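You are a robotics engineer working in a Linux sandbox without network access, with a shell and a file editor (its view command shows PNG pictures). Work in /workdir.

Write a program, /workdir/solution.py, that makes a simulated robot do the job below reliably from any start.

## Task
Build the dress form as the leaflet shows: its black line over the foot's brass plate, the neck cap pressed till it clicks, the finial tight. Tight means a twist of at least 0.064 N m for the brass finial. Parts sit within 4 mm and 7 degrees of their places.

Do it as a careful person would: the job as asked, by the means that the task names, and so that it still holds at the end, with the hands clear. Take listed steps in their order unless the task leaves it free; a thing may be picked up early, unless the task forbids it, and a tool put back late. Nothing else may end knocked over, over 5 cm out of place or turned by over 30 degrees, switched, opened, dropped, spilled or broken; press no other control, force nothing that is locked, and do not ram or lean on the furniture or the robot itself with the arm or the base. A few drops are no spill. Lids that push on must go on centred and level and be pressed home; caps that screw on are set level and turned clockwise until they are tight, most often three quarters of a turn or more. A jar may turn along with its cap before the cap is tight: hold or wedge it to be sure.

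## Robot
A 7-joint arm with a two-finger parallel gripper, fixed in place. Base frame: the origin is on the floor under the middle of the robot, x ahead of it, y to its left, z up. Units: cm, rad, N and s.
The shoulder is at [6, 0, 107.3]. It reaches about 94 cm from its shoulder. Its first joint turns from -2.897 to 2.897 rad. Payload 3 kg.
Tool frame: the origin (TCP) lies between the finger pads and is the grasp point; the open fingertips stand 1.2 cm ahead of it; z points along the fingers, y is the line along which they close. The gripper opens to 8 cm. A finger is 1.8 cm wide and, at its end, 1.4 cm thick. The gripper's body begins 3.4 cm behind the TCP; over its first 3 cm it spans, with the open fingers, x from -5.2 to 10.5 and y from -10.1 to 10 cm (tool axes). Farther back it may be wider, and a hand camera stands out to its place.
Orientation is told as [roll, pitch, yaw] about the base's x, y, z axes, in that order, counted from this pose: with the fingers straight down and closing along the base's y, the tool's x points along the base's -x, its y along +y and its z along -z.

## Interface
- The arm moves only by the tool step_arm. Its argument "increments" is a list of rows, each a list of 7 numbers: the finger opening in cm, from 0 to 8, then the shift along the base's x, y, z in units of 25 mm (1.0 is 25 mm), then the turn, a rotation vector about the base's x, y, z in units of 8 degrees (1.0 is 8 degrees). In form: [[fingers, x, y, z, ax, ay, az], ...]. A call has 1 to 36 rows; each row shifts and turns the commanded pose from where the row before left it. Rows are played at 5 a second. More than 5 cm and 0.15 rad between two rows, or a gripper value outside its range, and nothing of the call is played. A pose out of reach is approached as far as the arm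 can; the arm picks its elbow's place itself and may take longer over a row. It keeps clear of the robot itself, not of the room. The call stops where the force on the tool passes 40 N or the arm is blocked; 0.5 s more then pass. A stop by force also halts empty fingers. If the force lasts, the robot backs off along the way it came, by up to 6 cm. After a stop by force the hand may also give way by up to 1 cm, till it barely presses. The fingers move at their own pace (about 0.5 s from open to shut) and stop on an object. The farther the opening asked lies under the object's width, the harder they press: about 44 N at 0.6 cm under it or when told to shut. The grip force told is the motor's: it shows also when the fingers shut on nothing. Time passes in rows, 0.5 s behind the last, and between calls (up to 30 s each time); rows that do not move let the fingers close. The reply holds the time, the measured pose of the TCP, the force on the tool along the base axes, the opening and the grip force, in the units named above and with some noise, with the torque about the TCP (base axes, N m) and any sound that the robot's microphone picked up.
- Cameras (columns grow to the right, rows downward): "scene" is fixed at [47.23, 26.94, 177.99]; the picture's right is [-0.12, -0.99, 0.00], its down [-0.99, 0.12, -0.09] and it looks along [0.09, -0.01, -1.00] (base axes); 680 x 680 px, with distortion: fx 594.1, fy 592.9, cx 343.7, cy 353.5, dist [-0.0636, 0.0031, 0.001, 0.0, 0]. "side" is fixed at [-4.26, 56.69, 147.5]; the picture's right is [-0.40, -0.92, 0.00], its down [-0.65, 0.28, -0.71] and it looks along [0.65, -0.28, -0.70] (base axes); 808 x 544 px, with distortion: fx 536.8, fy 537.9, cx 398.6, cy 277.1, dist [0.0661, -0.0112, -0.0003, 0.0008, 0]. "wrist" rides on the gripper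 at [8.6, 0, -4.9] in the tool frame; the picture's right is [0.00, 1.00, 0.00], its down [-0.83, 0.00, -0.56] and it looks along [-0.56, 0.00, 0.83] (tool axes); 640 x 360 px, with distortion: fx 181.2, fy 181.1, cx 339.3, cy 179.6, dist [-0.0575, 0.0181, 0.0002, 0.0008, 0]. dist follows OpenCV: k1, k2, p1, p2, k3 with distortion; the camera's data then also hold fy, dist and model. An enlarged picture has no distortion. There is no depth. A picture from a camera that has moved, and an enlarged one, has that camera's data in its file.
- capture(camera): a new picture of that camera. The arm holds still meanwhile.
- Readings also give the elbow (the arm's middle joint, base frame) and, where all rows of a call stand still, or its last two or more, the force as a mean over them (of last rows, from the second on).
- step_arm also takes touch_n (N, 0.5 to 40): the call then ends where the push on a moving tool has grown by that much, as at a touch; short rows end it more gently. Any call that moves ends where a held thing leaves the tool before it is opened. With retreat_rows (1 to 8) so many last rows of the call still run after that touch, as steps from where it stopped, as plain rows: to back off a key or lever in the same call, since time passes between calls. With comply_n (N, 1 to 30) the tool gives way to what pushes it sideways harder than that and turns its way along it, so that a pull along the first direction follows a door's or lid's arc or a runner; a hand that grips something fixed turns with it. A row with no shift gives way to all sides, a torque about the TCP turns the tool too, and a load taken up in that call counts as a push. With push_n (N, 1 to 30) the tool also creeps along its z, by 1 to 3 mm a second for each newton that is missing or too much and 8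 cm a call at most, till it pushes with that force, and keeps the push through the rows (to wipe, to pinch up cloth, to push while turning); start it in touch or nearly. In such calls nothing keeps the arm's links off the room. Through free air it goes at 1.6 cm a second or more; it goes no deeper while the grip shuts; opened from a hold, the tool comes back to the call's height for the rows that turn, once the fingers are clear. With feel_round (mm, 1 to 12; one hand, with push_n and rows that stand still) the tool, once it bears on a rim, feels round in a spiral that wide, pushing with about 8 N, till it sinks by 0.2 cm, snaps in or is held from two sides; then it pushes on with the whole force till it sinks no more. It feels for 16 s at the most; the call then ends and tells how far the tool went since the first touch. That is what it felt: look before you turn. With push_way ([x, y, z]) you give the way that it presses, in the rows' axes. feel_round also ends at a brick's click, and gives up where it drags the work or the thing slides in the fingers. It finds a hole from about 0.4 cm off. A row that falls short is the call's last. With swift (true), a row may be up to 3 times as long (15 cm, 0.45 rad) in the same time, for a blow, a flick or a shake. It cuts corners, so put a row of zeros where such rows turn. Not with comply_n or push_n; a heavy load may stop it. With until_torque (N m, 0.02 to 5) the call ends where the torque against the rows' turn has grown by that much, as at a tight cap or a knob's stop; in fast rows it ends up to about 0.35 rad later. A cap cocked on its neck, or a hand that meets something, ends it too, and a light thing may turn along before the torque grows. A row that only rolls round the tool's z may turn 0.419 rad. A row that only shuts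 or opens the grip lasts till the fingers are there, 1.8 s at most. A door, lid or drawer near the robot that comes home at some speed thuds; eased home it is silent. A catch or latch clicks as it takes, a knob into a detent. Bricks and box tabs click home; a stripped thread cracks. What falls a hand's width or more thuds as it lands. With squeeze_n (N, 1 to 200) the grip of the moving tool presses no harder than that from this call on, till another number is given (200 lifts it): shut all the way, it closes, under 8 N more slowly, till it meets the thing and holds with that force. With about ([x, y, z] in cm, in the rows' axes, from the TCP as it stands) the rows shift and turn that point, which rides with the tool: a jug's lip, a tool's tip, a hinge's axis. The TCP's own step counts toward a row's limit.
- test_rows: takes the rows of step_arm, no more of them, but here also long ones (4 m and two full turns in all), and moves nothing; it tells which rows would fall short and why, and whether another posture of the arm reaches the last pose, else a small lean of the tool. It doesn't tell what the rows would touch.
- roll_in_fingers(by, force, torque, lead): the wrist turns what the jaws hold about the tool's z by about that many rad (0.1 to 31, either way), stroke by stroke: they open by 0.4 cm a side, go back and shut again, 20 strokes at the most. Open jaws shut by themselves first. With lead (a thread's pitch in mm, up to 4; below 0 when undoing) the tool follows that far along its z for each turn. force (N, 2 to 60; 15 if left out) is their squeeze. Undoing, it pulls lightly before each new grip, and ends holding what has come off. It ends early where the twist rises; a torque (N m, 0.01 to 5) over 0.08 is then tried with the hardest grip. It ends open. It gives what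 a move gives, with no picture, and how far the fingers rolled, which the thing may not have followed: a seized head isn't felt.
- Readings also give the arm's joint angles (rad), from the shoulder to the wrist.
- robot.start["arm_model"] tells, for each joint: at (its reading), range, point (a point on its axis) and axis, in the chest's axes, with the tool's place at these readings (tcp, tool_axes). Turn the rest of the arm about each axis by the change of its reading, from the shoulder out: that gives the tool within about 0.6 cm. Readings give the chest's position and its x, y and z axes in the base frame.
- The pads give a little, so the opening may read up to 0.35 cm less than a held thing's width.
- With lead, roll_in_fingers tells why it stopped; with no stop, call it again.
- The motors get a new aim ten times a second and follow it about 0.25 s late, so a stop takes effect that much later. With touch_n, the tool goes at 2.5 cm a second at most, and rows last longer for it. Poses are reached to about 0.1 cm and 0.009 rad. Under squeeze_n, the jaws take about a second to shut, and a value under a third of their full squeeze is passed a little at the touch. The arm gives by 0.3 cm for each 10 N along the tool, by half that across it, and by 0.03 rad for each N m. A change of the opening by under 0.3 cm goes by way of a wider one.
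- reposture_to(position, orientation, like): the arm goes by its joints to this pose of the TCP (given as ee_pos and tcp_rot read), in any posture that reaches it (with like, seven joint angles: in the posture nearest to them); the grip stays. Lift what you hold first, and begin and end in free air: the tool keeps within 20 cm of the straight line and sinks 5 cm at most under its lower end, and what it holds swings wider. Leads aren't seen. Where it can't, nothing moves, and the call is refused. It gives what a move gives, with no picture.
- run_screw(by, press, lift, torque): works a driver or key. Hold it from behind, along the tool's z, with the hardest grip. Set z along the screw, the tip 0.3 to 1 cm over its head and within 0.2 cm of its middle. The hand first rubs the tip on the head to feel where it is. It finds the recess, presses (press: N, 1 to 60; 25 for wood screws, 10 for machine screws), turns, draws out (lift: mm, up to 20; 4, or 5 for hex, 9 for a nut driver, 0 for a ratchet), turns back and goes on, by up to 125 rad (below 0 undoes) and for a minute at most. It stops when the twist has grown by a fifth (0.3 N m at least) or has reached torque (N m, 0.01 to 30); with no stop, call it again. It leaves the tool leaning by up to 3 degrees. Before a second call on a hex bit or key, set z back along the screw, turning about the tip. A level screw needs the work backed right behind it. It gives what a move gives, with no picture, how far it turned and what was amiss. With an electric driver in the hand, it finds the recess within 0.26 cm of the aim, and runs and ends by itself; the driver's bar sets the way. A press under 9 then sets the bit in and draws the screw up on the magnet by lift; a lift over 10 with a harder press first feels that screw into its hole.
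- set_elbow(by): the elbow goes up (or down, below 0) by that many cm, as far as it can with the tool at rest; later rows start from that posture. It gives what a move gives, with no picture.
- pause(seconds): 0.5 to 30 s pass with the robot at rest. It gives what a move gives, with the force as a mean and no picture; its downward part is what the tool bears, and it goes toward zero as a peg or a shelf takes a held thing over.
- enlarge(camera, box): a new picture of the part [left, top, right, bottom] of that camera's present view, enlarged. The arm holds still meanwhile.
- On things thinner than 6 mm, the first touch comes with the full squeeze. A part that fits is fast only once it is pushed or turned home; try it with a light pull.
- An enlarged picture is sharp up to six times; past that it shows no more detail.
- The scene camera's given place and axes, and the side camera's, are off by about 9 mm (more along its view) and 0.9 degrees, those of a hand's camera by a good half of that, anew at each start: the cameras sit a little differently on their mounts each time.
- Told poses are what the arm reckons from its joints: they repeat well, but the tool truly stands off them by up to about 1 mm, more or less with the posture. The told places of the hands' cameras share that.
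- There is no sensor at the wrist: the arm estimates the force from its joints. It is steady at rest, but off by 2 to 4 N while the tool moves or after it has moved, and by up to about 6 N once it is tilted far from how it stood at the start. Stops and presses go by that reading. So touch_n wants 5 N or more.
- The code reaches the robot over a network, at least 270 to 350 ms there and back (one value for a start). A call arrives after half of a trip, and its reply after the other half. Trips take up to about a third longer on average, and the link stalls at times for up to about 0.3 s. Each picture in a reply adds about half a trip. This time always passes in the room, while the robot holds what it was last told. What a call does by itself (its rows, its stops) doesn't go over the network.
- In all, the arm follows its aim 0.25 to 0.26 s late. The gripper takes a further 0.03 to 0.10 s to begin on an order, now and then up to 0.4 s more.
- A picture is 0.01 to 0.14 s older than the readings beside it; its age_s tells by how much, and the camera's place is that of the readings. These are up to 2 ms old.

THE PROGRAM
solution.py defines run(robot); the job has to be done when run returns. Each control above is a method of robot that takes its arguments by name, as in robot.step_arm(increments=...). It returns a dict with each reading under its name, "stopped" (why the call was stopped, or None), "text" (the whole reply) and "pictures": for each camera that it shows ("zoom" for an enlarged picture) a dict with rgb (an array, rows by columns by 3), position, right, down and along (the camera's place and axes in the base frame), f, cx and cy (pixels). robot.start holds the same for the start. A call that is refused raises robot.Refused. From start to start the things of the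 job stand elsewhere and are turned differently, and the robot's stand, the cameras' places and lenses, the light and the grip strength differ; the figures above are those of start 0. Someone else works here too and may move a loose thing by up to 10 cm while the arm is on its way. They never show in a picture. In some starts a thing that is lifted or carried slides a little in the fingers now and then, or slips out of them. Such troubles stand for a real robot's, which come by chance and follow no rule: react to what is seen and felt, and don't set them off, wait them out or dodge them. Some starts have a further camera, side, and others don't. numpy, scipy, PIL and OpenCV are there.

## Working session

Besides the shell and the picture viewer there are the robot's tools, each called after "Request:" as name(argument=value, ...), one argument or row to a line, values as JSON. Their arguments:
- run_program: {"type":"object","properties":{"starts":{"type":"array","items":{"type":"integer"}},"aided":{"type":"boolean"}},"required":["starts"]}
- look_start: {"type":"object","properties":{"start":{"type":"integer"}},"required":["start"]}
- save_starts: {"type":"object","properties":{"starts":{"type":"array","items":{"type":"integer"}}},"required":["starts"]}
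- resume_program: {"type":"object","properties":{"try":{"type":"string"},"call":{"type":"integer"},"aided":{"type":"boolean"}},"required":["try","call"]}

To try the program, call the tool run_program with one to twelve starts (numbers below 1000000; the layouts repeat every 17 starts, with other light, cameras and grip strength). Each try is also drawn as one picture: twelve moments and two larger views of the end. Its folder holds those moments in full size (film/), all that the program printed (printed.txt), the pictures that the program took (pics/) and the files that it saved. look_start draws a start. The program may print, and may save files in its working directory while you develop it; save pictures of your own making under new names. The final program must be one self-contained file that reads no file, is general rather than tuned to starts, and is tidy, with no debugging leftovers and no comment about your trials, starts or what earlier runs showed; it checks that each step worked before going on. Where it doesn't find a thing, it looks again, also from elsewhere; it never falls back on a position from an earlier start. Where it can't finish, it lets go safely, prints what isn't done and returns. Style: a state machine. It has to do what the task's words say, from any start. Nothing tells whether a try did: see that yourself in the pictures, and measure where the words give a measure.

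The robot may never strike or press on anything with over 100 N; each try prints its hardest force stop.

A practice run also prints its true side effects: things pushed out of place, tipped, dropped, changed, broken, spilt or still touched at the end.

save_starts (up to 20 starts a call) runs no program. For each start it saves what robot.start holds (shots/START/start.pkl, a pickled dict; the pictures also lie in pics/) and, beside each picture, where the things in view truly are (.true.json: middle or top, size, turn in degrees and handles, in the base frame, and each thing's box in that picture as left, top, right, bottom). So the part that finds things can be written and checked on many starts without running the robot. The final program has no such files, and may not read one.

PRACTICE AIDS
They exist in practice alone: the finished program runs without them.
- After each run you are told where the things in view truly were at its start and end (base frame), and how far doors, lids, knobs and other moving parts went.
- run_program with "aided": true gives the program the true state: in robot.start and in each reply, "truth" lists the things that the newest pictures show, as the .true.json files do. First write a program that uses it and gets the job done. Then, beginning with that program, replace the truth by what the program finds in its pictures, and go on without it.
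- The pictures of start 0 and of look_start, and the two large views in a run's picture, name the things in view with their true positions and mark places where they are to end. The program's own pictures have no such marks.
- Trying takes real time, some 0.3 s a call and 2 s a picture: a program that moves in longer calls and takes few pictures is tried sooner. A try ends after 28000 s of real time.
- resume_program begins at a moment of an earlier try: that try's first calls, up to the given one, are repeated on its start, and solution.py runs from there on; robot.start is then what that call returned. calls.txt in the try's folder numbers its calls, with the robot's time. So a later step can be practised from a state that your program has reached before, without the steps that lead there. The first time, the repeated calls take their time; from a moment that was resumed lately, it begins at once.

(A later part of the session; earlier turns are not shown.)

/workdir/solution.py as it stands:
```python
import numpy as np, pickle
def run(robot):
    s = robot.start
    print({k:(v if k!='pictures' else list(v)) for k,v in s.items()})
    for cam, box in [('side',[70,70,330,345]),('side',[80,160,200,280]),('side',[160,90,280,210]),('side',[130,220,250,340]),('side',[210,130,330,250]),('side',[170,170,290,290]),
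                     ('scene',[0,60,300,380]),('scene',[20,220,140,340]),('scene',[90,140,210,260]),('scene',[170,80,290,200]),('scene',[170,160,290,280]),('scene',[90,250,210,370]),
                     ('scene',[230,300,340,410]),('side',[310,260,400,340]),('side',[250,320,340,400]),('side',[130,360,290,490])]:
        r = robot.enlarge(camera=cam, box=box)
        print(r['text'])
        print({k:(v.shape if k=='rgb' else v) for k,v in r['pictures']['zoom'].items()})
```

View /workdir/v/ov0.png

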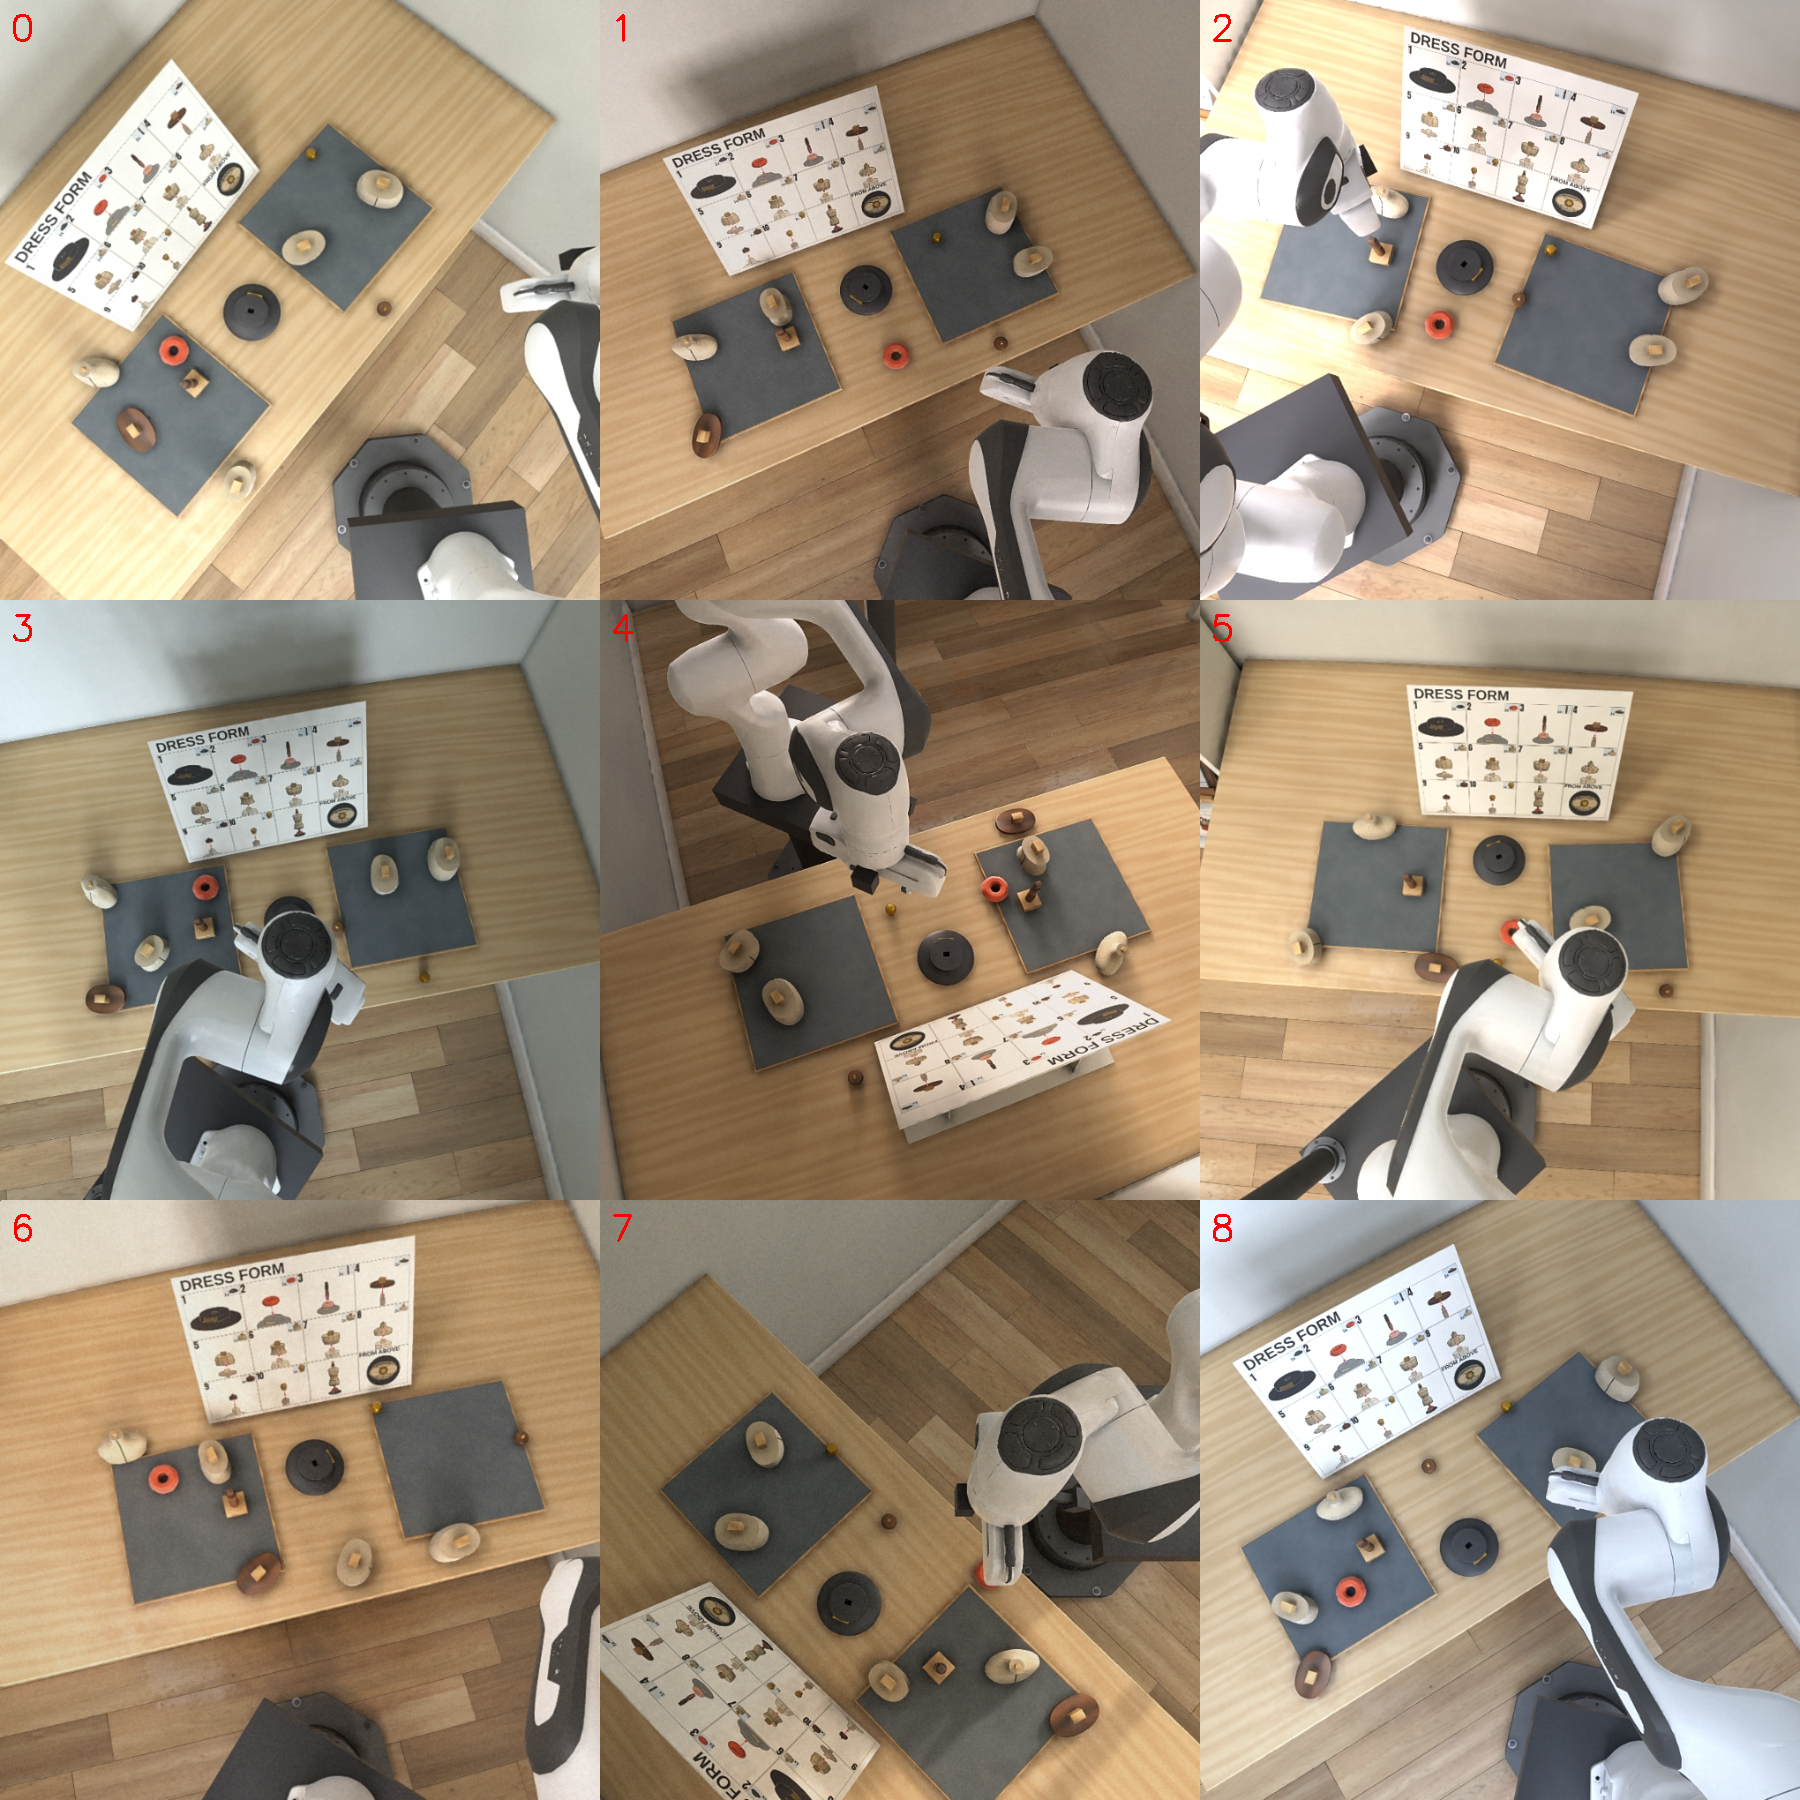

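View /workdir/v/ov1.png

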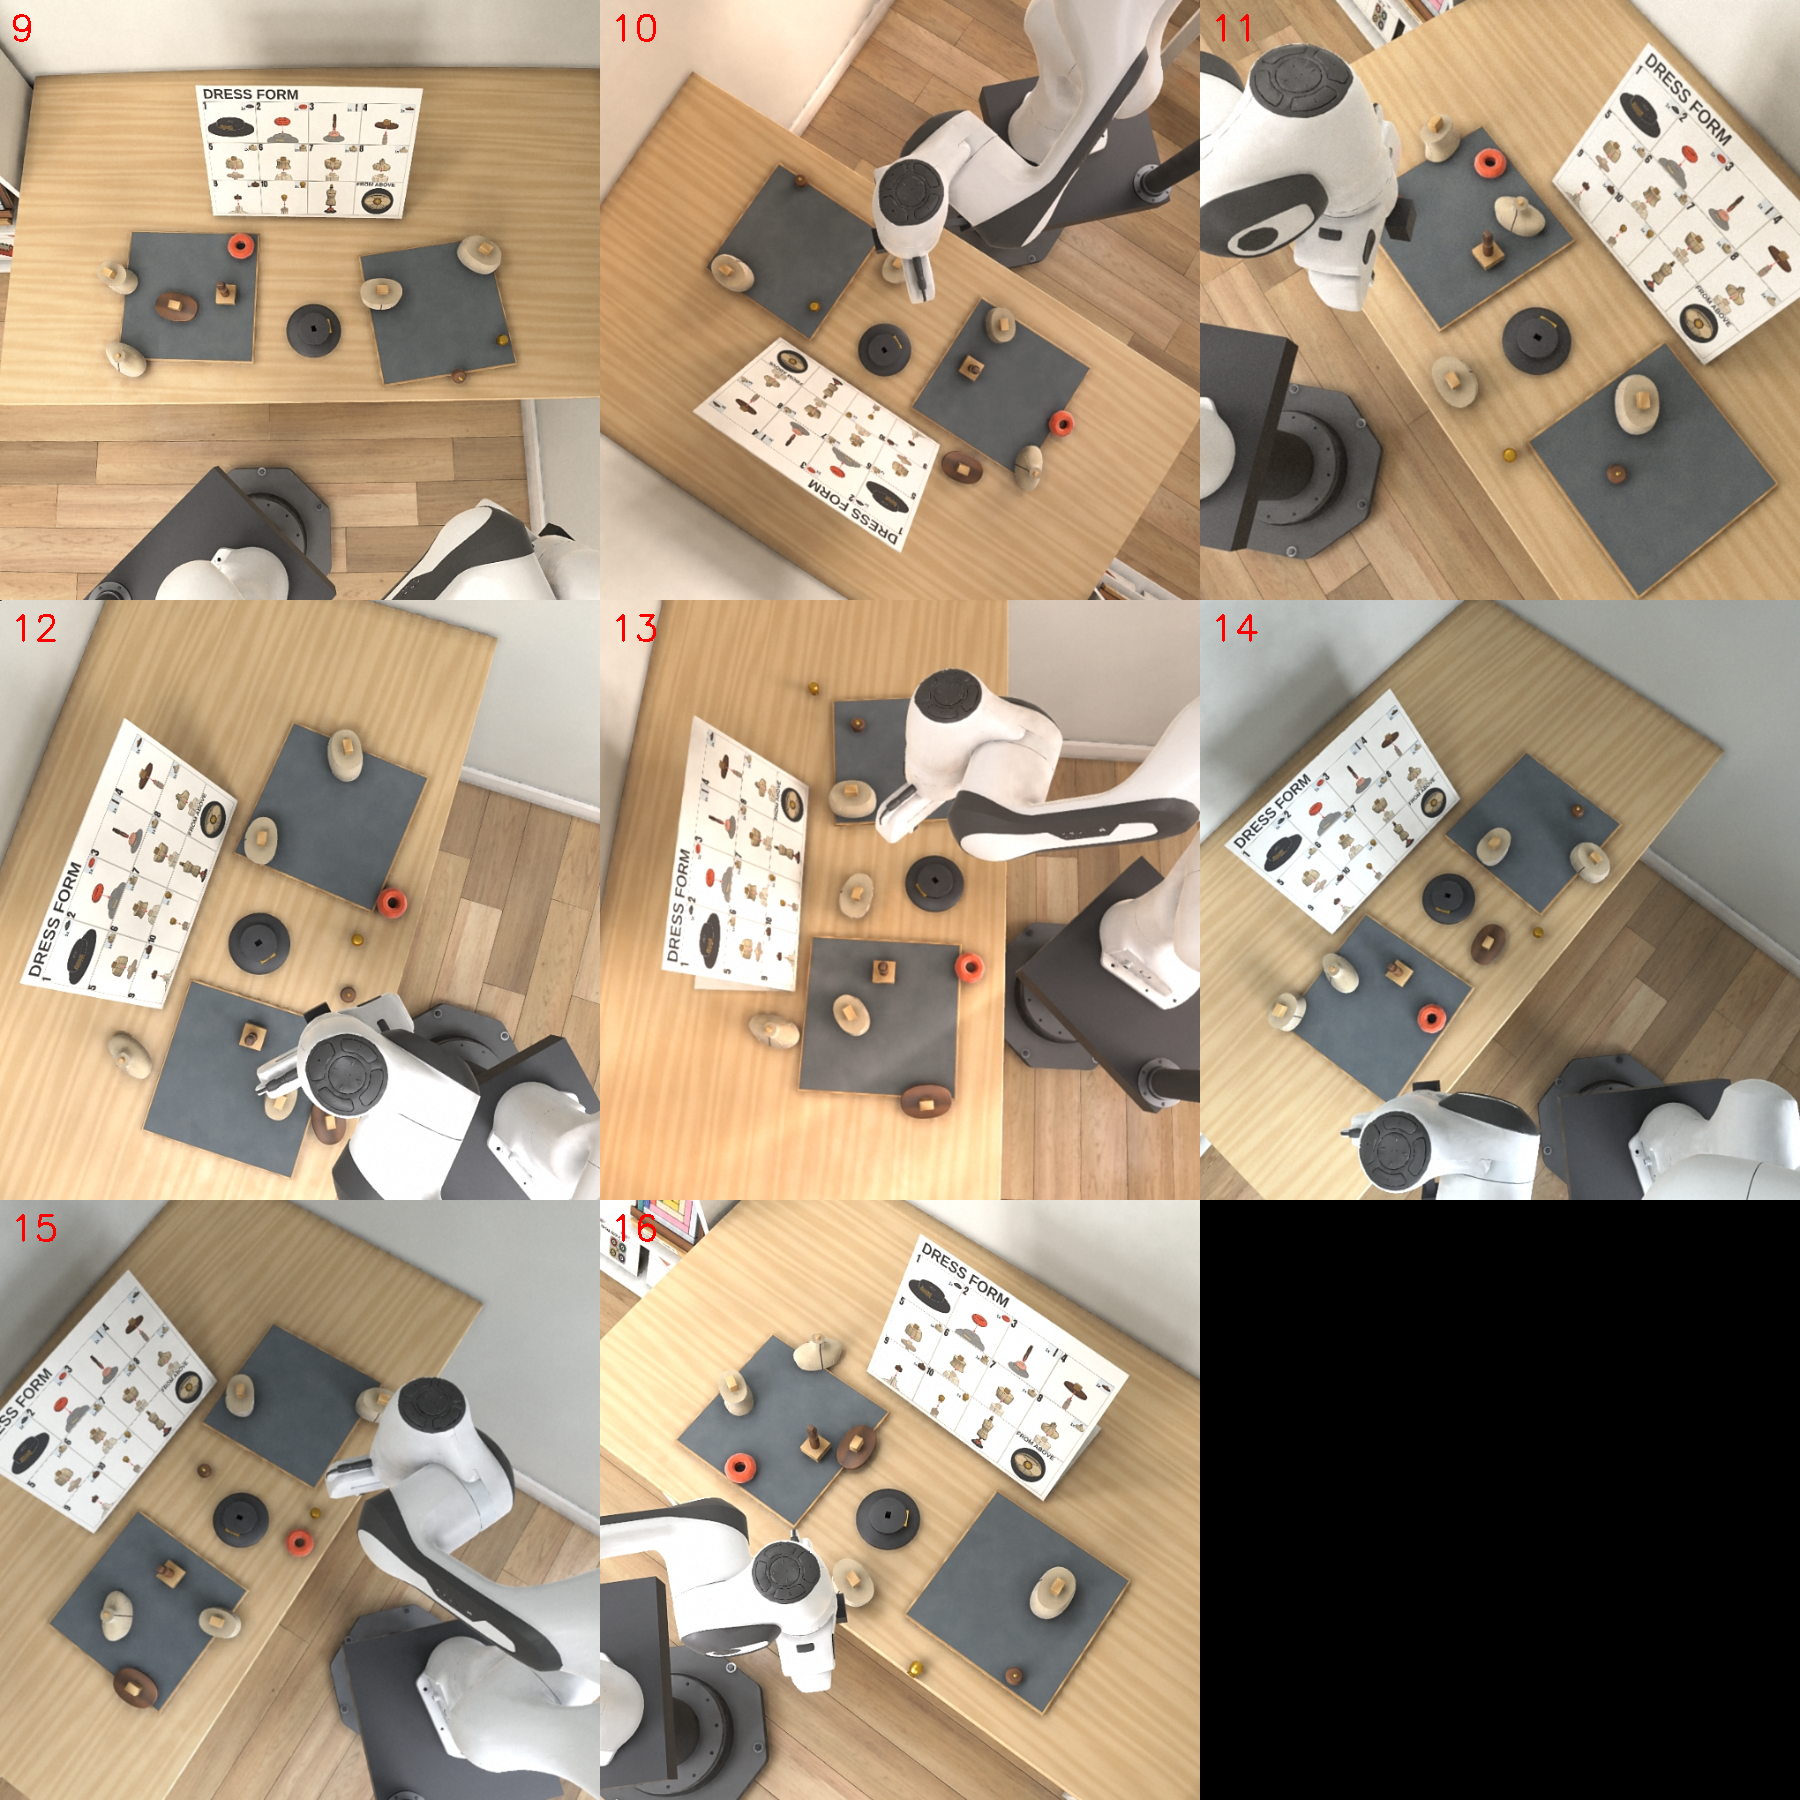

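Request:
look_start(
  start=16,
)

```text
clock: 0.0
ee_pos: [44.42, 4.17, 99.67]
tcp_rot: [0.0, 0.0, -0.002]
contact_force: [0.0, 0.0, 0.0]
wrist_torque: [0.0, 0.0, 0.0]
opening: 8.0
gripper_force: 0.0
joint angles: [0.103, -0.391, 0.005, 2.686, 0.003, 0.846, 0.108]
elbow: [1.6, -0.41, 139.69]
chest position: [0.02, -0.0, 107.3]
chest axes: [[1.0, 0.0, 0.0], [0.0, 1.0, 0.0], [0.0, 0.0, 1.0]]
pictures: runs/003_start16/pics/000_scene.png, runs/003_start16/pics/000_wrist.png, runs/003_start16/pics/000_side.png
```

Request:
save_starts(
  starts=[17,18,19,20,26,33,34,50,67,1003,1020,5000,5001,5002,5003,5004,5005,5006,5007,5008],
)

```text
shots/17: start.pkl, pics/000_scene.true.json, pics/000_wrist.true.json, pics/000_side.true.json
shots/18: start.pkl, pics/000_scene.true.json, pics/000_wrist.true.json, pics/000_side.true.json
shots/19: start.pkl, pics/000_scene.true.json, pics/000_wrist.true.json, pics/000_side.true.json
shots/20: start.pkl, pics/000_scene.true.json, pics/000_wrist.true.json, pics/000_side.true.json
shots/26: start.pkl, pics/000_scene.true.json, pics/000_wrist.true.json, pics/000_side.true.json
shots/33: start.pkl, pics/000_scene.true.json, pics/000_wrist.true.json, pics/000_side.true.json
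shots/34: start.pkl, pics/000_scene.true.json, pics/000_wrist.true.json, pics/000_side.true.json
shots/50: start.pkl, pics/000_scene.true.json, pics/000_wrist.true.json, pics/000_side.true.json
shots/67: start.pkl, pics/000_scene.true.json, pics/000_wrist.true.json, pics/000_side.true.json
shots/1003: start.pkl, pics/000_scene.true.json, pics/000_wrist.true.json, pics/000_side.true.json
shots/1020: start.pkl, pics/000_scene.true.json, pics/000_wrist.true.json, pics/000_side.true.json
shots/5000: start.pkl, pics/000_scene.true.json, pics/000_wrist.true.json, pics/000_side.true.json
shots/5001: start.pkl, pics/000_scene.true.json, pics/000_wrist.true.json, pics/000_side.true.json
shots/5002: start.pkl, pics/000_scene.true.json, pics/000_wrist.true.json, pics/000_side.true.json
shots/5003: start.pkl, pics/000_scene.true.json, pics/000_wrist.true.json, pics/000_side.true.json
shots/5004: start.pkl, pics/000_scene.true.json, pics/000_wrist.true.json, pics/000_side.true.json
shots/5005: start.pkl, pics/000_scene.true.json, pics/000_wrist.true.json, pics/000_side.true.json
shots/5006: start.pkl, pics/000_scene.true.json, pics/000_wrist.true.json, pics/000_side.true.json
shots/5007: start.pkl, pics/000_scene.true.json, pics/000_wrist.true.json, pics/000_side.true.json
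shots/5008: start.pkl, pics/000_scene.true.json, pics/000_wrist.true.json, pics/000_side.true.json
```

```bash
cd /workdir; cat > ov2.py <<'EOF'
import pickle, json, numpy as np, cv2, glob
for s in [0,17,34,1003,1020,16,33,50,67,3,20,9,26,5000,5001,5002,5003,5004,5005,5006,5007,5008]:
    d=pickle.load(open(f'shots/{s}/start.pkl','rb'))
    print('START',s,s%17,d['ee_pos'],{k:(v['rgb'].shape[:2],np.round(v['position'],0).tolist(),round(v['f'])) for k,v in d['pictures'].items()})
    T={}
    for f in glob.glob(f'shots/{s}/pics/*.true.json'):
        for t in json.load(open(f))['things']: T[t['name']]=t
    print('    ',[(n[:6],t['centre'][:2],t['yaw'],t['tilt']) for n,t in sorted(T.items()) if n[:4] in('bras','neck','hip ') or 'foot' in n])
d=pickle.load(open(f'shots/0/start.pkl','rb'))
print({k:v for k,v in d['pictures']['wrist'].items() if k!='rgb'})
EOF
python3 ov2.py
```

```text
START 0 0 [54.14, -9.68, 106.64] {'scene': ((680, 680), [47.0, 27.0, 178.0], 594), 'wrist': ((360, 640), [46.0, -10.0, 112.0], 181), 'side': ((544, 808), [-4.0, 57.0, 148.0], 537)}
     [('brass ', [90.9, 21.5], -8.0, 0), ('dress ', [60.0, 36.6], 71.0, 0), ('hip se', [82.1, 8.5], -114.0, 0), ('neck c', [58.0, 10.2], 83.0, 0)]
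START 17 0 [28.82, 31.99, 98.27] {'scene': ((680, 680), [21.0, 13.0, 207.0], 785), 'wrist': ((360, 640), [20.0, 32.0, 103.0], 181), 'side': ((544, 808), [65.0, -24.0, 159.0], 556)}
     [('brass ', [90.9, 21.5], -8.0, 0), ('dress ', [60.0, 36.6], 71.0, 0), ('hip se', [82.1, 8.5], -114.0, 0), ('neck c', [58.0, 10.2], 83.0, 0)]
START 34 0 [36.54, 32.02, 106.54] {'scene': ((680, 680), [26.0, 35.0, 174.0], 620), 'wrist': ((360, 640), [28.0, 32.0, 111.0], 181), 'side': ((544, 808), [72.0, -35.0, 147.0], 630)}
     [('brass ', [90.9, 21.5], -8.0, 0), ('dress ', [60.0, 36.6], 71.0, 0), ('hip se', [82.1, 8.5], -114.0, 0), ('neck c', [58.0, 10.2], 83.0, 0)]
START 1003 0 [43.47, 35.33, 98.42] {'scene': ((680, 680), [58.0, 39.0, 180.0], 597), 'wrist': ((360, 640), [35.0, 35.0, 103.0], 181), 'side': ((544, 808), [62.0, -38.0, 144.0], 677)}
     [('brass ', [90.9, 21.5], -8.0, 0), ('dress ', [60.0, 36.6], 71.0, 0), ('hip se', [82.1, 8.5], -114.0, 0), ('neck c', [58.0, 10.2], 83.0, 0)]
START 1020 0 [50.9, 7.59, 106.68] {'scene': ((680, 680), [54.0, 7.0, 176.0], 652), 'wrist': ((360, 640), [42.0, 8.0, 112.0], 181), 'side': ((544, 808), [1.0, 37.0, 159.0], 541)}
     [('brass ', [90.9, 21.5], -8.0, 0), ('dress ', [60.0, 36.6], 71.0, 0), ('hip se', [82.1, 8.5], -114.0, 0), ('neck c', [58.0, 10.2], 83.0, 0)]
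START 16 16 [44.42, 4.17, 99.67] {'scene': ((680, 680), [52.0, -18.0, 207.0], 880), 'wrist': ((360, 640), [36.0, 4.0, 105.0], 181), 'side': ((544, 808), [-22.0, 46.0, 134.0], 674)}
     [('brass ', [59.1, -1.3], -48.0, 90), ('dress ', [58.4, 26.2], 73.0, 0), ('hip se', [84.6, 7.9], -132.0, 0), ('neck c', [75.4, -4.9], -59.0, 0)]
START 33 16 [25.27, 45.27, 98.21] {'scene': ((680, 680), [52.0, -19.0, 207.0], 880), 'wrist': ((360, 640), [17.0, 45.0, 103.0], 181), 'side': ((544, 808), [43.0, -73.0, 167.0], 728)}
     [('brass ', [59.1, -1.3], -48.0, 90), ('dress ', [58.4, 26.2], 73.0, 0), ('hip se', [84.6, 7.9], -132.0, 0), ('neck c', [75.4, -4.9], -59.0, 0)]
START 50 16 [47.25, 10.97, 101.93] {'scene': ((680, 680), [50.0, -3.0, 176.0], 645), 'wrist': ((360, 640), [39.0, 11.0, 107.0], 181), 'side': ((544, 808), [-13.0, 46.0, 146.0], 586)}
     [('brass ', [59.1, -1.3], -48.0, 90), ('dress ', [58.4, 26.2], 73.0, 0), ('hip se', [84.6, 7.9], -132.0, 0), ('neck c', [75.4, -4.9], -59.0, 0)]
START 67 16 [43.49, 21.48, 102.4] {'scene': ((680, 680), [73.0, 28.0, 177.0], 634), 'wrist': ((360, 640), [35.0, 21.0, 107.0], 181), 'side': ((544, 808), [74.0, -41.0, 147.0], 571)}
     [('brass ', [59.1, -1.3], -48.0, 90), ('dress ', [58.4, 26.2], 73.0, 0), ('hip se', [84.6, 7.9], -132.0, 0), ('neck c', [75.4, -4.9], -59.0, 0)]
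START 3 3 [39.97, 9.42, 106.09] {'scene': ((680, 680), [33.0, 5.0, 181.0], 570), 'wrist': ((360, 640), [31.0, 9.0, 111.0], 181), 'side': ((544, 808), [62.0, -45.0, 154.0], 629)}
     [('brass ', [58.2, -10.7], 176.0, 0), ('dress ', [52.2, 20.2], -42.0, 0), ('hip se', [83.2, -0.1], 37.0, 0), ('neck c', [56.9, 10.7], -108.0, 26)]
START 20 3 [21.73, 34.45, 103.49] {'scene': ((680, 680), [62.0, 7.0, 182.0], 594), 'wrist': ((360, 640), [13.0, 34.0, 108.0], 181), 'side': ((544, 808), [50.0, -57.0, 192.0], 728)}
     [('brass ', [58.2, -10.7], 176.0, 0), ('dress ', [52.2, 20.2], -42.0, 0), ('hip se', [83.2, -0.1], 37.0, 0), ('neck c', [56.9, 10.7], -108.0, 26)]
START 9 9 [43.18, -20.31, 107.93] {'scene': ((680, 680), [35.0, 12.0, 188.0], 622), 'wrist': ((360, 640), [35.0, -20.0, 113.0], 181), 'side': ((544, 808), [-32.0, 61.0, 140.0], 616)}
     [('brass ', [76.4, -3.2], -31.0, 0), ('dress ', [50.8, 26.7], 55.0, 0), ('hip se', [87.2, 12.3], 99.0, 0), ('neck c', [64.5, -2.0], -160.0, 32)]
START 26 9 [36.15, 29.72, 107.12] {'scene': ((680, 680), [81.0, 24.0, 181.0], 659), 'wrist': ((360, 640), [28.0, 30.0, 112.0], 181), 'side': ((544, 808), [-60.0, 58.0, 155.0], 728)}
     [('brass ', [76.4, -3.2], -31.0, 0), ('dress ', [50.8, 26.7], 55.0, 0), ('hip se', [87.2, 12.3], 99.0, 0), ('neck c', [64.5, -2.0], -160.0, 32)]
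START 5000 2 [36.46, 42.5, 101.03] {'scene': ((680, 680), [31.0, 3.0, 185.0], 648), 'wrist': ((360, 640), [28.0, 42.0, 106.0], 181), 'side': ((544, 808), [42.0, -63.0, 138.0], 726)}
     [('brass ', [66.1, 22.0], -19.0, 0), ('dress ', [49.6, 27.8], 24.0, 0), ('hip se', [85.4, 2.9], 175.0, 11), ('neck c', [55.8, 16.4], -118.0, 0)]
START 5001 3 [46.6, 2.03, 105.98] {'scene': ((680, 680), [81.0, 34.0, 176.0], 572), 'wrist': ((360, 640), [38.0, 2.0, 111.0], 181), 'side': ((544, 808), [-23.0, 53.0, 140.0], 511)}
     [('brass ', [58.2, -10.7], 176.0, 0), ('dress ', [52.2, 20.2], -42.0, 0), ('hip se', [83.2, -0.1], 37.0, 0), ('neck c', [56.9, 10.7], -108.0, 26)]
START 5002 4 [42.97, 13.39, 102.76] {'scene': ((680, 680), [-4.0, 27.0, 176.0], 629), 'wrist': ((360, 640), [34.0, 13.0, 108.0], 181), 'side': ((544, 808), [-76.0, 53.0, 223.0], 728)}
     [('brass ', [26.0, 38.6], 167.0, 0), ('dress ', [30.2, 52.9], -65.0, 0), ('hip se', [52.4, 28.3], 60.0, 0), ('neck c', [58.9, 47.1], -14.0, 0)]
START 5003 5 [34.35, 44.15, 106.2] {'scene': ((680, 680), [48.0, 12.0, 185.0], 574), 'wrist': ((360, 640), [26.0, 44.0, 111.0], 181), 'side': ((544, 808), [-41.0, 36.0, 138.0], 598)}
     [('brass ', [35.5, 23.8], -73.0, 0), ('dress ', [51.1, 41.1], 160.0, 0), ('hip se', [82.9, 20.0], 2.0, 12), ('neck c', [58.4, -3.9], 64.0, 0)]
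START 5004 6 [51.98, 0.66, 99.79] {'scene': ((680, 680), [21.0, 31.0, 182.0], 684), 'wrist': ((360, 640), [43.0, 1.0, 105.0], 181), 'side': ((544, 808), [-31.0, 61.0, 186.0], 728)}
     [('brass ', [74.8, 31.9], -123.0, 0), ('dress ', [58.5, 36.3], 59.0, 0), ('hip se', [58.5, 5.8], -36.0, 8), ('neck c', [84.8, 4.1], 155.0, 0)]
START 5005 7 [55.07, 4.98, 100.25] {'scene': ((680, 680), [65.0, 42.0, 180.0], 618), 'wrist': ((360, 640), [46.0, 5.0, 105.0], 181), 'side': ((544, 808), [-7.0, 55.0, 152.0], 486)}
     [('brass ', [66.8, 1.8], -135.0, 0), ('dress ', [63.1, 30.3], 158.0, 0), ('hip se', [82.7, 17.9], -3.0, 0), ('neck c', [56.0, 15.3], -58.0, 0)]
START 5006 8 [48.74, 7.63, 108.87] {'scene': ((680, 680), [24.0, 16.0, 181.0], 582), 'wrist': ((360, 640), [40.0, 8.0, 114.0], 181), 'side': ((544, 808), [-25.0, 81.0, 141.0], 501)}
     [('brass ', [70.5, 40.0], -1.0, 0), ('dress ', [41.2, 40.7], -36.0, 0), ('hip se', [81.8, 18.8], -123.0, 14), ('neck c', [55.3, 52.5], 39.0, 0)]
START 5007 9 [41.66, 30.49, 101.94] {'scene': ((680, 680), [23.0, 3.0, 216.0], 812), 'wrist': ((360, 640), [33.0, 30.0, 107.0], 181), 'side': ((544, 808), [52.0, -52.0, 140.0], 728)}
     [('brass ', [76.4, -3.2], -31.0, 0), ('dress ', [50.8, 26.7], 55.0, 0), ('hip se', [87.2, 12.3], 99.0, 0), ('neck c', [64.5, -2.0], -160.0, 32)]
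START 5008 10 [41.67, -2.05, 99.35] {'scene': ((680, 680), [20.0, 5.0, 179.0], 625), 'wrist': ((360, 640), [33.0, -2.0, 104.0], 181), 'side': ((544, 808), [-29.0, 75.0, 138.0], 558)}
     [('brass ', [63.2, 28.5], -6.0, 0), ('dress ', [50.5, 40.8], -72.0, 0), ('hip se', [79.3, 17.6], -51.0, 0), ('neck c', [60.8, 0.4], -91.0, 0)]
{'position': array([ 45.5 ,  -9.69, 111.53]), 'right': array([ 1.4e-03,  1.0e+00, -7.0e-04]), 'down': array([ 8.264e-01, -7.000e-04,  5.632e-01]), 'along': array([ 0.5632, -0.0013, -0.8264]), 'f': 181.2, 'cx': 339.3, 'cy': 179.6, 'fy': 181.1, 'dist': array([-0.0575,  0.0181,  0.0002,  0.0008,  0.    ]), 'model': 'radial', 'age_s': 0.018}
```

View /workdir/runs/003_start16/pics/000_side.png

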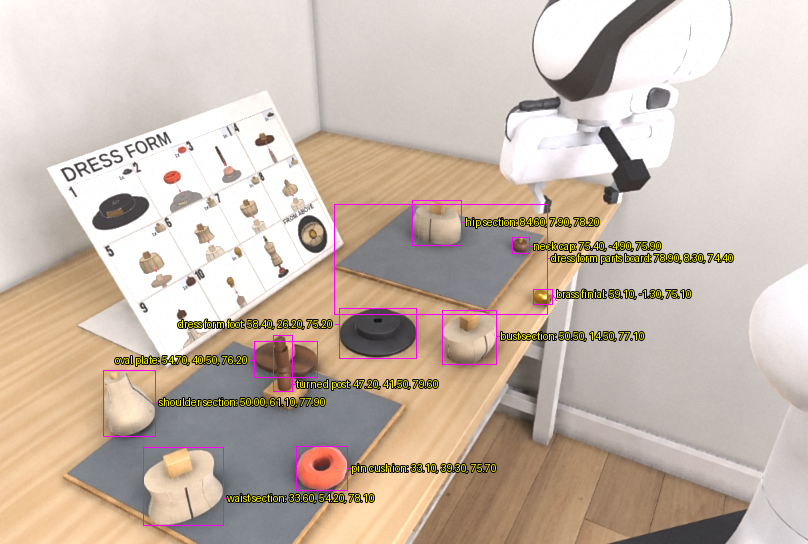

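```bash
cd /workdir; python3 -c "import torch" 2>&1 | tail -1; pip list 2>/dev/null | head -40; cat > devlib.py <<'EOF'
import numpy as np, pickle, time, cv2
from scipy.spatial.transform import Rotation as Rot
R0=np.diag([-1.,1,-1])
def rot_of(rpy): return Rot.from_euler('xyz',rpy).as_matrix()@R0
def Rz(a): return Rot.from_rotvec([0,0,a]).as_matrix()
def Ry(a): return Rot.from_rotvec([0,a,0]).as_matrix()
def Rx(a): return Rot.from_rotvec([a,0,0]).as_matrix()
class Dev:
    def __init__(s,robot):
        s.robot=robot; s.r=robot.start; s.grip=8.0 if robot.start['opening']>7.8 else (0.0 if robot.start['gripper_force']>1 else robot.start['opening']); s.shots=[]; s.truth={}
        s.note(robot.start)
    def note(s,r):
        if 'ee_pos' in r: s.r=r; s.p=np.array(r['ee_pos'],float); s.R=rot_of(r['tcp_rot'])
        for t in r.get('truth',[]) or []: s.truth[t['name']]=t
        return r
    def rows(s,p,R,step=4.0,astep=0.14,via=None):
        d=np.array(p)-s.p
        if via is None: rv=[Rot.from_matrix(R@s.R.T).as_rotvec()]
        n=int(max(1,np.ceil(np.linalg.norm(d)/step),np.ceil(np.linalg.norm(rv[0])/astep)))
        return [[s.grip,*(d/n/2.5),*(rv[0]/n/np.radians(8))] for _ in range(n)]
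    def go(s,p,R=None,step=4.0,astep=0.14,**kw):
        R=s.R if R is None else R
        rows=s.rows(p,R,step,astep)
        for i in range(0,len(rows),36):
            r=s.note(s.robot.step_arm(increments=[[float(x) for x in row] for row in rows[i:i+36]],**kw))
            if r['stopped']: print('STOPPED',r['stopped']); break
        return r
    def hold(s,grip,n=3,**kw):
        s.grip=grip
        return s.note(s.robot.step_arm(increments=[[grip,0,0,0,0,0,0]]*n,**kw))
    def cam(s):
        R=s.R; 
        return dict(position=s.p+R@[8.6,0,-4.9],right=R@[0,1,0],down=R@[-.8264,0,-.5632],along=R@[-.5632,0,.8264])
    def zoom(s,P,rad,tag=''):
        c=s.cam(); d=np.array(P)-c['position']; z=d@c['along']
        w=s.robot.start['pictures'].get('wrist') or dict(f=181.2,cx=339.3,cy=179.6)
        x,y=d@c['right']/z,d@c['down']/z; r2=x*x+y*y; k=1-0.0575*r2+0.0181*r2*r2
        u,v=w['cx']+w['f']*x*k,w['cy']+w['f']*y*k; h=max(30,w['f']*rad/z)
        box=[int(max(0,u-h)),int(max(0,v-h)),int(min(640,u+h)),int(min(360,v+h))]
        r=s.note(s.robot.enlarge(camera='wrist',box=box))
        s.shots.append(dict(tag=tag,pic=r['pictures']['zoom'],p=s.p.copy(),R=s.R.copy(),truth=dict(s.truth),box=box,q=s.r['joint angles']))
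        return r
    def look(s,P,az,dist,elev,rad,tag=''):
        # camera at azimuth az (direction of view), elevation elev
        along=np.array([np.cos(az)*np.cos(elev),np.sin(az)*np.cos(elev),-np.sin(elev)])
        R=Rz(az)@Ry(elev-np.radians(55.73))@R0
        p=np.array(P)-along*dist-R@[8.6,0,-4.9]
        s.go(p,R); return s.zoom(P,rad,tag)
    def save(s,name='shots.pkl'):
        pickle.dump(s.shots,open(name,'wb'))
def brief(r): return {k:v for k,v in r.items() if k in('clock','ee_pos','tcp_rot','contact_force','wrist_torque','opening','gripper_force','stopped')}
EOF
cat > exp1.py <<'EOF'
def run(robot):
    d=Dev(robot)
    t=time.time()
    r=d.go([50,20,100]); print(time.time()-t,r['text'],list(r['pictures']),[k for k in r])
    r=d.go([50,20,100]); print(time.time()-t,brief(r))
    r=robot.capture(camera='wrist'); print(time.time()-t,r['text'],list(r))
    r=robot.test_rows(increments=[[8,40/2.5,0,-24/2.5,0,0,0]]); print(r)
    r=robot.test_rows(increments=[[8,30/2.5,0,-24/2.5,0,0,0]]); print(r)
    r=robot.test_rows(increments=[[8,0,0,0,0,0,-20]]); print(r)
    F=d.truth['dress form foot']['centre']
    for az in [30,100,170,100,30,-40]:
        d.look([F[0],F[1],76],np.radians(az),19,np.radians(55.7),7,'foot'); print(brief(d.r),d.r['joint angles'],time.time()-t)
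    r=robot.enlarge(camera='wrist',box=[140,200,540,360])
    d.hold(2.0); r=robot.enlarge(camera='wrist',box=[260,220,420,340])
    d.save()
EOF
cat devlib.py exp1.py > solution.py
```

```text
ModuleNotFoundError: No module named 'torch'
```

Request:
run_program(
  starts=[11],
  aided=true,
)

```text
start 11: the program ran to its end; ended at 27 s after 21 calls; force stops 0; side effects: none; picture: runs/005_start11/film.png
truly, at the start (base frame, cm): dress form foot middle [57.7, 28.1, 75.2], turned 155.0 degrees; pin cushion middle [44.5, 59.0, 75.7], turned -44.0 degrees; turned post middle [47.2, 41.5, 79.6], turned -45.0 degrees; oval plate middle [27.8, 47.6, 76.2], turned 158.0 degrees; hip section middle [74.8, 19.8, 78.2], turned 99.0 degrees; waist section middle [34.6, 62.2, 77.9], turned -110.0 degrees; bust section middle [45.9, 18.5, 77.1], turned 132.0 degrees; shoulder section middle [51.3, 49.4, 78.1], turned -21.0 degrees; neck cap middle [73.3, 8.6, 75.9], turned 23.0 degrees; brass finial middle [56.3, 8.7, 75.4], turned 31.0 degrees; dress form parts board middle [41.5, 47.2, 75.2], turned -45.0 degrees
truly, at the end (base frame, cm): dress form foot middle [57.7, 28.1, 75.2], turned 155.0 degrees; pin cushion middle [44.5, 59.0, 75.7], turned -44.0 degrees; turned post middle [47.2, 41.5, 79.6], turned -45.0 degrees; oval plate middle [27.8, 47.6, 76.2], turned 158.0 degrees; hip section middle [74.8, 19.8, 78.2], turned 99.0 degrees; waist section middle [34.6, 62.2, 77.9], turned -110.0 degrees; bust section middle [45.9, 18.5, 77.1], turned 132.0 degrees; shoulder section middle [51.3, 49.4, 78.1], turned -21.0 degrees; neck cap middle [73.3, 8.6, 75.9], turned 23.0 degrees; brass finial middle [56.3, 8.7, 75.4], turned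 31.0 degrees; dress form parts board middle [41.5, 47.2, 75.2], turned -45.0 degrees; dress form leaflet middle [77.7, 50.1, 87.3], turned -45.0 degrees; dress form parts board middle [78.9, 11.2, 74.4], turned -45.0 degrees
 'centre': [51.3, 49.4, 78.1], 'size': [9.4, 5.6, 6.6], 'yaw': -21.0, 'tilt': 0, 'foot_top_z': [74.8, 81.4]}, {'name': 'neck cap', 'centre': [73.3, 8.6, 75.9], 'size': [2.9, 2.9, 2.3], 'yaw': 23.0, 'tilt': 0, 'foot_top_z': [74.8, 77.1]}, {'name': 'brass finial', 'centre': [56.3, 8.7, 75.4], 'size': [2.3, 2.3, 2.8], 'yaw': 31.0, 'tilt': 0, 'foot_top_z': [74.0, 76.8]}, {'name': 'dress form parts board', 'centre': [41.5, 47.2, 75.2], 'size': [29.0, 29.0, 2.5], 'yaw': -45.0, 'tilt': 0, 'foot_top_z': [74.0, 76.5]}, {'name': 'dress form parts board', 'centre': [78.9, 11.2, 74.4], 'size': [29.0, 29.0, 0.8], 'yaw': -45.0, 'tilt': 0, 'foot_top_z': [74.0, 74.8]}, {'name': 'dress form leaflet', 'centre': [77.7, 50.1, 87.3], 'size': [42.0, 19.3, 26.5], 'yaw': -45.0, 'tilt': 0, 'foot_top_z': [74.0, 100.5]}], 'pictures': {}}
{'stopped': None, 'clock': 6.9, 'ee_pos': [55.79, 27.16, 86.85], 'tcp_rot': [0.0, -0.002, 0.524], 'contact_force': [0.6, -1.1, 0.0], 'wrist_torque': [0.1, 0.11, 0.01], 'opening': 8.0, 'gripper_force': 0.1} [0.574, 0.361, -0.075, 2.161, 0.047, 0.62, -0.056] 10.370440483093262
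{'stopped': None, 'clock': 10.1, 'ee_pos': [58.09, 25.87, 86.71], 'tcp_rot': [0.002, 0.003, 1.749], 'contact_force': [-0.2, -0.5, 0.7], 'wrist_torque': [-0.04, -0.08, 0.16], 'opening': 8.0, 'gripper_force': 0.0} [0.368, 0.398, 0.094, 2.103, -0.066, 0.646, -1.241] 14.671886205673218
{'stopped': None, 'clock': 13.2, 'ee_pos': [59.75, 27.76, 86.81], 'tcp_rot': [-0.002, -0.003, 2.965], 'contact_force': [0.4, -0.5, 0.2], 'wrist_torque': [-0.1, 0.12, 0.15], 'opening': 8.0, 'gripper_force': 0.1} [0.162, 0.473, 0.323, 2.005, -0.222, 0.698, -2.342] 17.8005850315094
{'stopped': None, 'clock': 17.1, 'ee_pos': [58.14, 26.01, 86.72], 'tcp_rot': [-0.003, -0.004, 1.749], 'contact_force': [0.0, 0.2, -0.3], 'wrist_torque': [-0.01, 0.03, 0.21], 'opening': 8.0, 'gripper_force': 0.0} [0.333, 0.4, 0.129, 2.103, -0.08, 0.639, -1.232] 21.9223575592041
{'stopped': None, 'clock': 20.3, 'ee_pos': [55.92, 27.09, 86.86], 'tcp_rot': [0.003, 0.005, 0.513], 'contact_force': [1.2, -1.0, -0.7], 'wrist_torque': [0.14, 0.27, 0.01], 'opening': 8.0, 'gripper_force': 0.0} [0.585, 0.365, -0.087, 2.152, 0.058, 0.634, -0.056] 25.760746717453003
{'stopped': None, 'clock': 23.5, 'ee_pos': [56.08, 29.43, 86.79], 'tcp_rot': [0.002, 0.0, -0.7], 'contact_force': [0.5, -0.1, -0.2], 'wrist_torque': [-0.12, 0.16, -0.04], 'opening': 8.0, 'gripper_force': 0.1} [0.798, 0.407, -0.267, 2.107, 0.175, 0.648, 1.112] 30.213480710983276
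```

```bash
cd /workdir; sed "s/'truth': \[.*\]/TRUTH/" runs/005_start11/printed.txt | cut -c1-900 | head -40; ls runs/005_start11 runs/005_start11/pics; cat > mont.py <<'EOF'
import sys,cv2,numpy as np
def mont(ims,cols=3,w=640):
    ims=[cv2.resize(i,(w,int(i.shape[0]*w/i.shape[1])),interpolation=cv2.INTER_AREA if i.shape[1]>w else cv2.INTER_CUBIC) for i in ims]
    h=max(i.shape[0] for i in ims)
    ims=[np.pad(i,((0,h-i.shape[0]),(0,0),(0,0))) for i in ims]
    while len(ims)%cols: ims.append(ims[0]*0)
    return np.vstack([np.hstack(ims[i:i+cols]) for i in range(0,len(ims),cols)])
if __name__=='__main__':
    out,cols,w=sys.argv[1],int(sys.argv[2]),int(sys.argv[3])
    cv2.imwrite(out,mont([cv2.imread(f) for f in sys.argv[4:]],cols,w))
EOF
python3 mont.py v/m.png 3 640 runs/005_start11/pics/*zoom.png
```

```text
2.048921585083008 clock: 2.5
ee_pos: [49.99, 20.06, 100.11]
tcp_rot: [0.0, 0.0, 0.0]
contact_force: [0.2, -0.7, -0.6]
wrist_torque: [-0.06, 0.14, 0.15]
opening: 8.0
gripper_force: 0.0
joint angles: [0.588, -0.101, -0.159, 2.381, -0.021, 0.86, 0.443]
elbow: [10.81, 1.6, 139.6]
joints allow a turn about the tool's z of: [1.571, -4.014]
chest position: [-0.01, -0.01, 107.29]
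chest axes: [[1.0, 0.0, 0.0], [0.0, 1.0, 0.0], [0.0, 0.0, 1.0]] [] ['stopped', 'text', 'clock', 'ee_pos', 'tcp_rot', 'contact_force', 'wrist_torque', 'opening', 'gripper_force', 'joint angles', 'elbow', "joints allow a turn about the tool's z of", 'chest position', 'chest axes', 'truth', 'pictures']
3.0815517902374268 {'stopped': None, 'clock': 3.6, 'ee_pos': [50.01, 19.97, 99.92], 'tcp_rot': [0.0, 0.0, 0.0], 'contact_force': [0.6, -0.9, 0.0], 'wrist_torque': [-0.01, 0.15, 0.12], 'opening': 8.0, 'gripper_force': 0.0}
4.584782123565674 taken ['stopped', 'text', 'taken', 'truth', 'pictures']
{'stopped': None, 'text': 'would fall short: row 1 (row 1: the arm is stretched; short by 7.1 cm and 0.0 rad; no clear posture reaches the last pose from here)', 'would fall short': 'row 1 (row 1: the arm is stretched; short by 7.1 cm and 0.0 rad; no clear posture reaches the last pose from here)', TRUTH, 'pictures': {}}
{'stopped': None, 'text': 'every row is in reach', 'every row is in reach': '', TRUTH, 'pictures': {}}
{'stopped': None, 'text': 'would fall short: row 1 (row 1: joint 2, 7 at its end (1 is at the shoulder); short by 0.1 cm and 0.244 rad; another posture of the arm reaches the last pose)', 'would fall short': 'row 1 (row 1: joint 2, 7 at its end (1 is at the shoulder); short by 0.1 cm and 0.244 rad; another posture of the arm reaches the last pose)', TRUTH, 'pictures': {}}
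{'stopped': None, 'clock': 6.9, 'ee_pos': [55.79, 27.16, 86.85], 'tcp_rot': [0.0, -0.002, 0.524], 'contact_force': [0.6, -1.1, 0.0], 'wrist_torque': [0.1, 0.11, 0.01], 'opening': 8.0, 'gripper_force': 0.1} [0.574, 0.361, -0.075, 2.161, 0.047, 0.62, -0.056] 10.370440483093262
{'stopped': None, 'clock': 10.1, 'ee_pos': [58.09, 25.87, 86.71], 'tcp_rot': [0.002, 0.003, 1.749], 'contact_force': [-0.2, -0.5, 0.7], 'wrist_torque': [-0.04, -0.08, 0.16], 'opening': 8.0, 'gripper_force': 0.0} [0.368, 0.398, 0.094, 2.103, -0.066, 0.646, -1.241] 14.671886205673218
{'stopped': None, 'clock': 13.2, 'ee_pos': [59.75, 27.76, 86.81], 'tcp_rot': [-0.002, -0.003, 2.965], 'contact_force': [0.4, -0.5, 0.2], 'wrist_torque': [-0.1, 0.12, 0.15], 'opening': 8.0, 'gripper_force': 0.1} [0.162, 0.473, 0.323, 2.005, -0.222, 0.698, -2.342] 17.8005850315094
{'stopped': None, 'clock': 17.1, 'ee_pos': [58.14, 26.01, 86.72], 'tcp_rot': [-0.003, -0.004, 1.749], 'contact_force': [0.0, 0.2, -0.3], 'wrist_torque': [-0.01, 0.03, 0.21], 'opening': 8.0, 'gripper_force': 0.0} [0.333, 0.4, 0.129, 2.103, -0.08, 0.639, -1.232] 21.9223575592041
{'stopped': None, 'clock': 20.3, 'ee_pos': [55.92, 27.09, 86.86], 'tcp_rot': [0.003, 0.005, 0.513], 'contact_force': [1.2, -1.0, -0.7], 'wrist_torque': [0.14, 0.27, 0.01], 'opening': 8.0, 'gripper_force': 0.0} [0.585, 0.365, -0.087, 2.152, 0.058, 0.634, -0.056] 25.760746717453003
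{'stopped': None, 'clock': 23.5, 'ee_pos': [56.08, 29.43, 86.79], 'tcp_rot': [0.002, 0.0, -0.7], 'contact_force': [0.5, -0.1, -0.2], 'wrist_torque': [-0.12, 0.16, -0.04], 'opening': 8.0, 'gripper_force': 0.1} [0.798, 0.407, -0.267, 2.107, 0.175, 0.648, 1.112] 30.213480710983276
runs/005_start11:
calls.txt
film
film.png
pics
printed.txt
shots.pkl
solution.py

runs/005_start11/pics:
000_scene.json
000_scene.png
000_side.json
000_side.png
000_wrist.json
000_wrist.png
003_wrist.json
003_wrist.png
009_zoom.json
009_zoom.png
012_zoom.json
012_zoom.png
014_zoom.json
014_zoom.png
017_zoom.json
017_zoom.png
019_zoom.json
019_zoom.png
022_zoom.json
022_zoom.png
023_zoom.json
023_zoom.png
025_zoom.json
025_zoom.png
```

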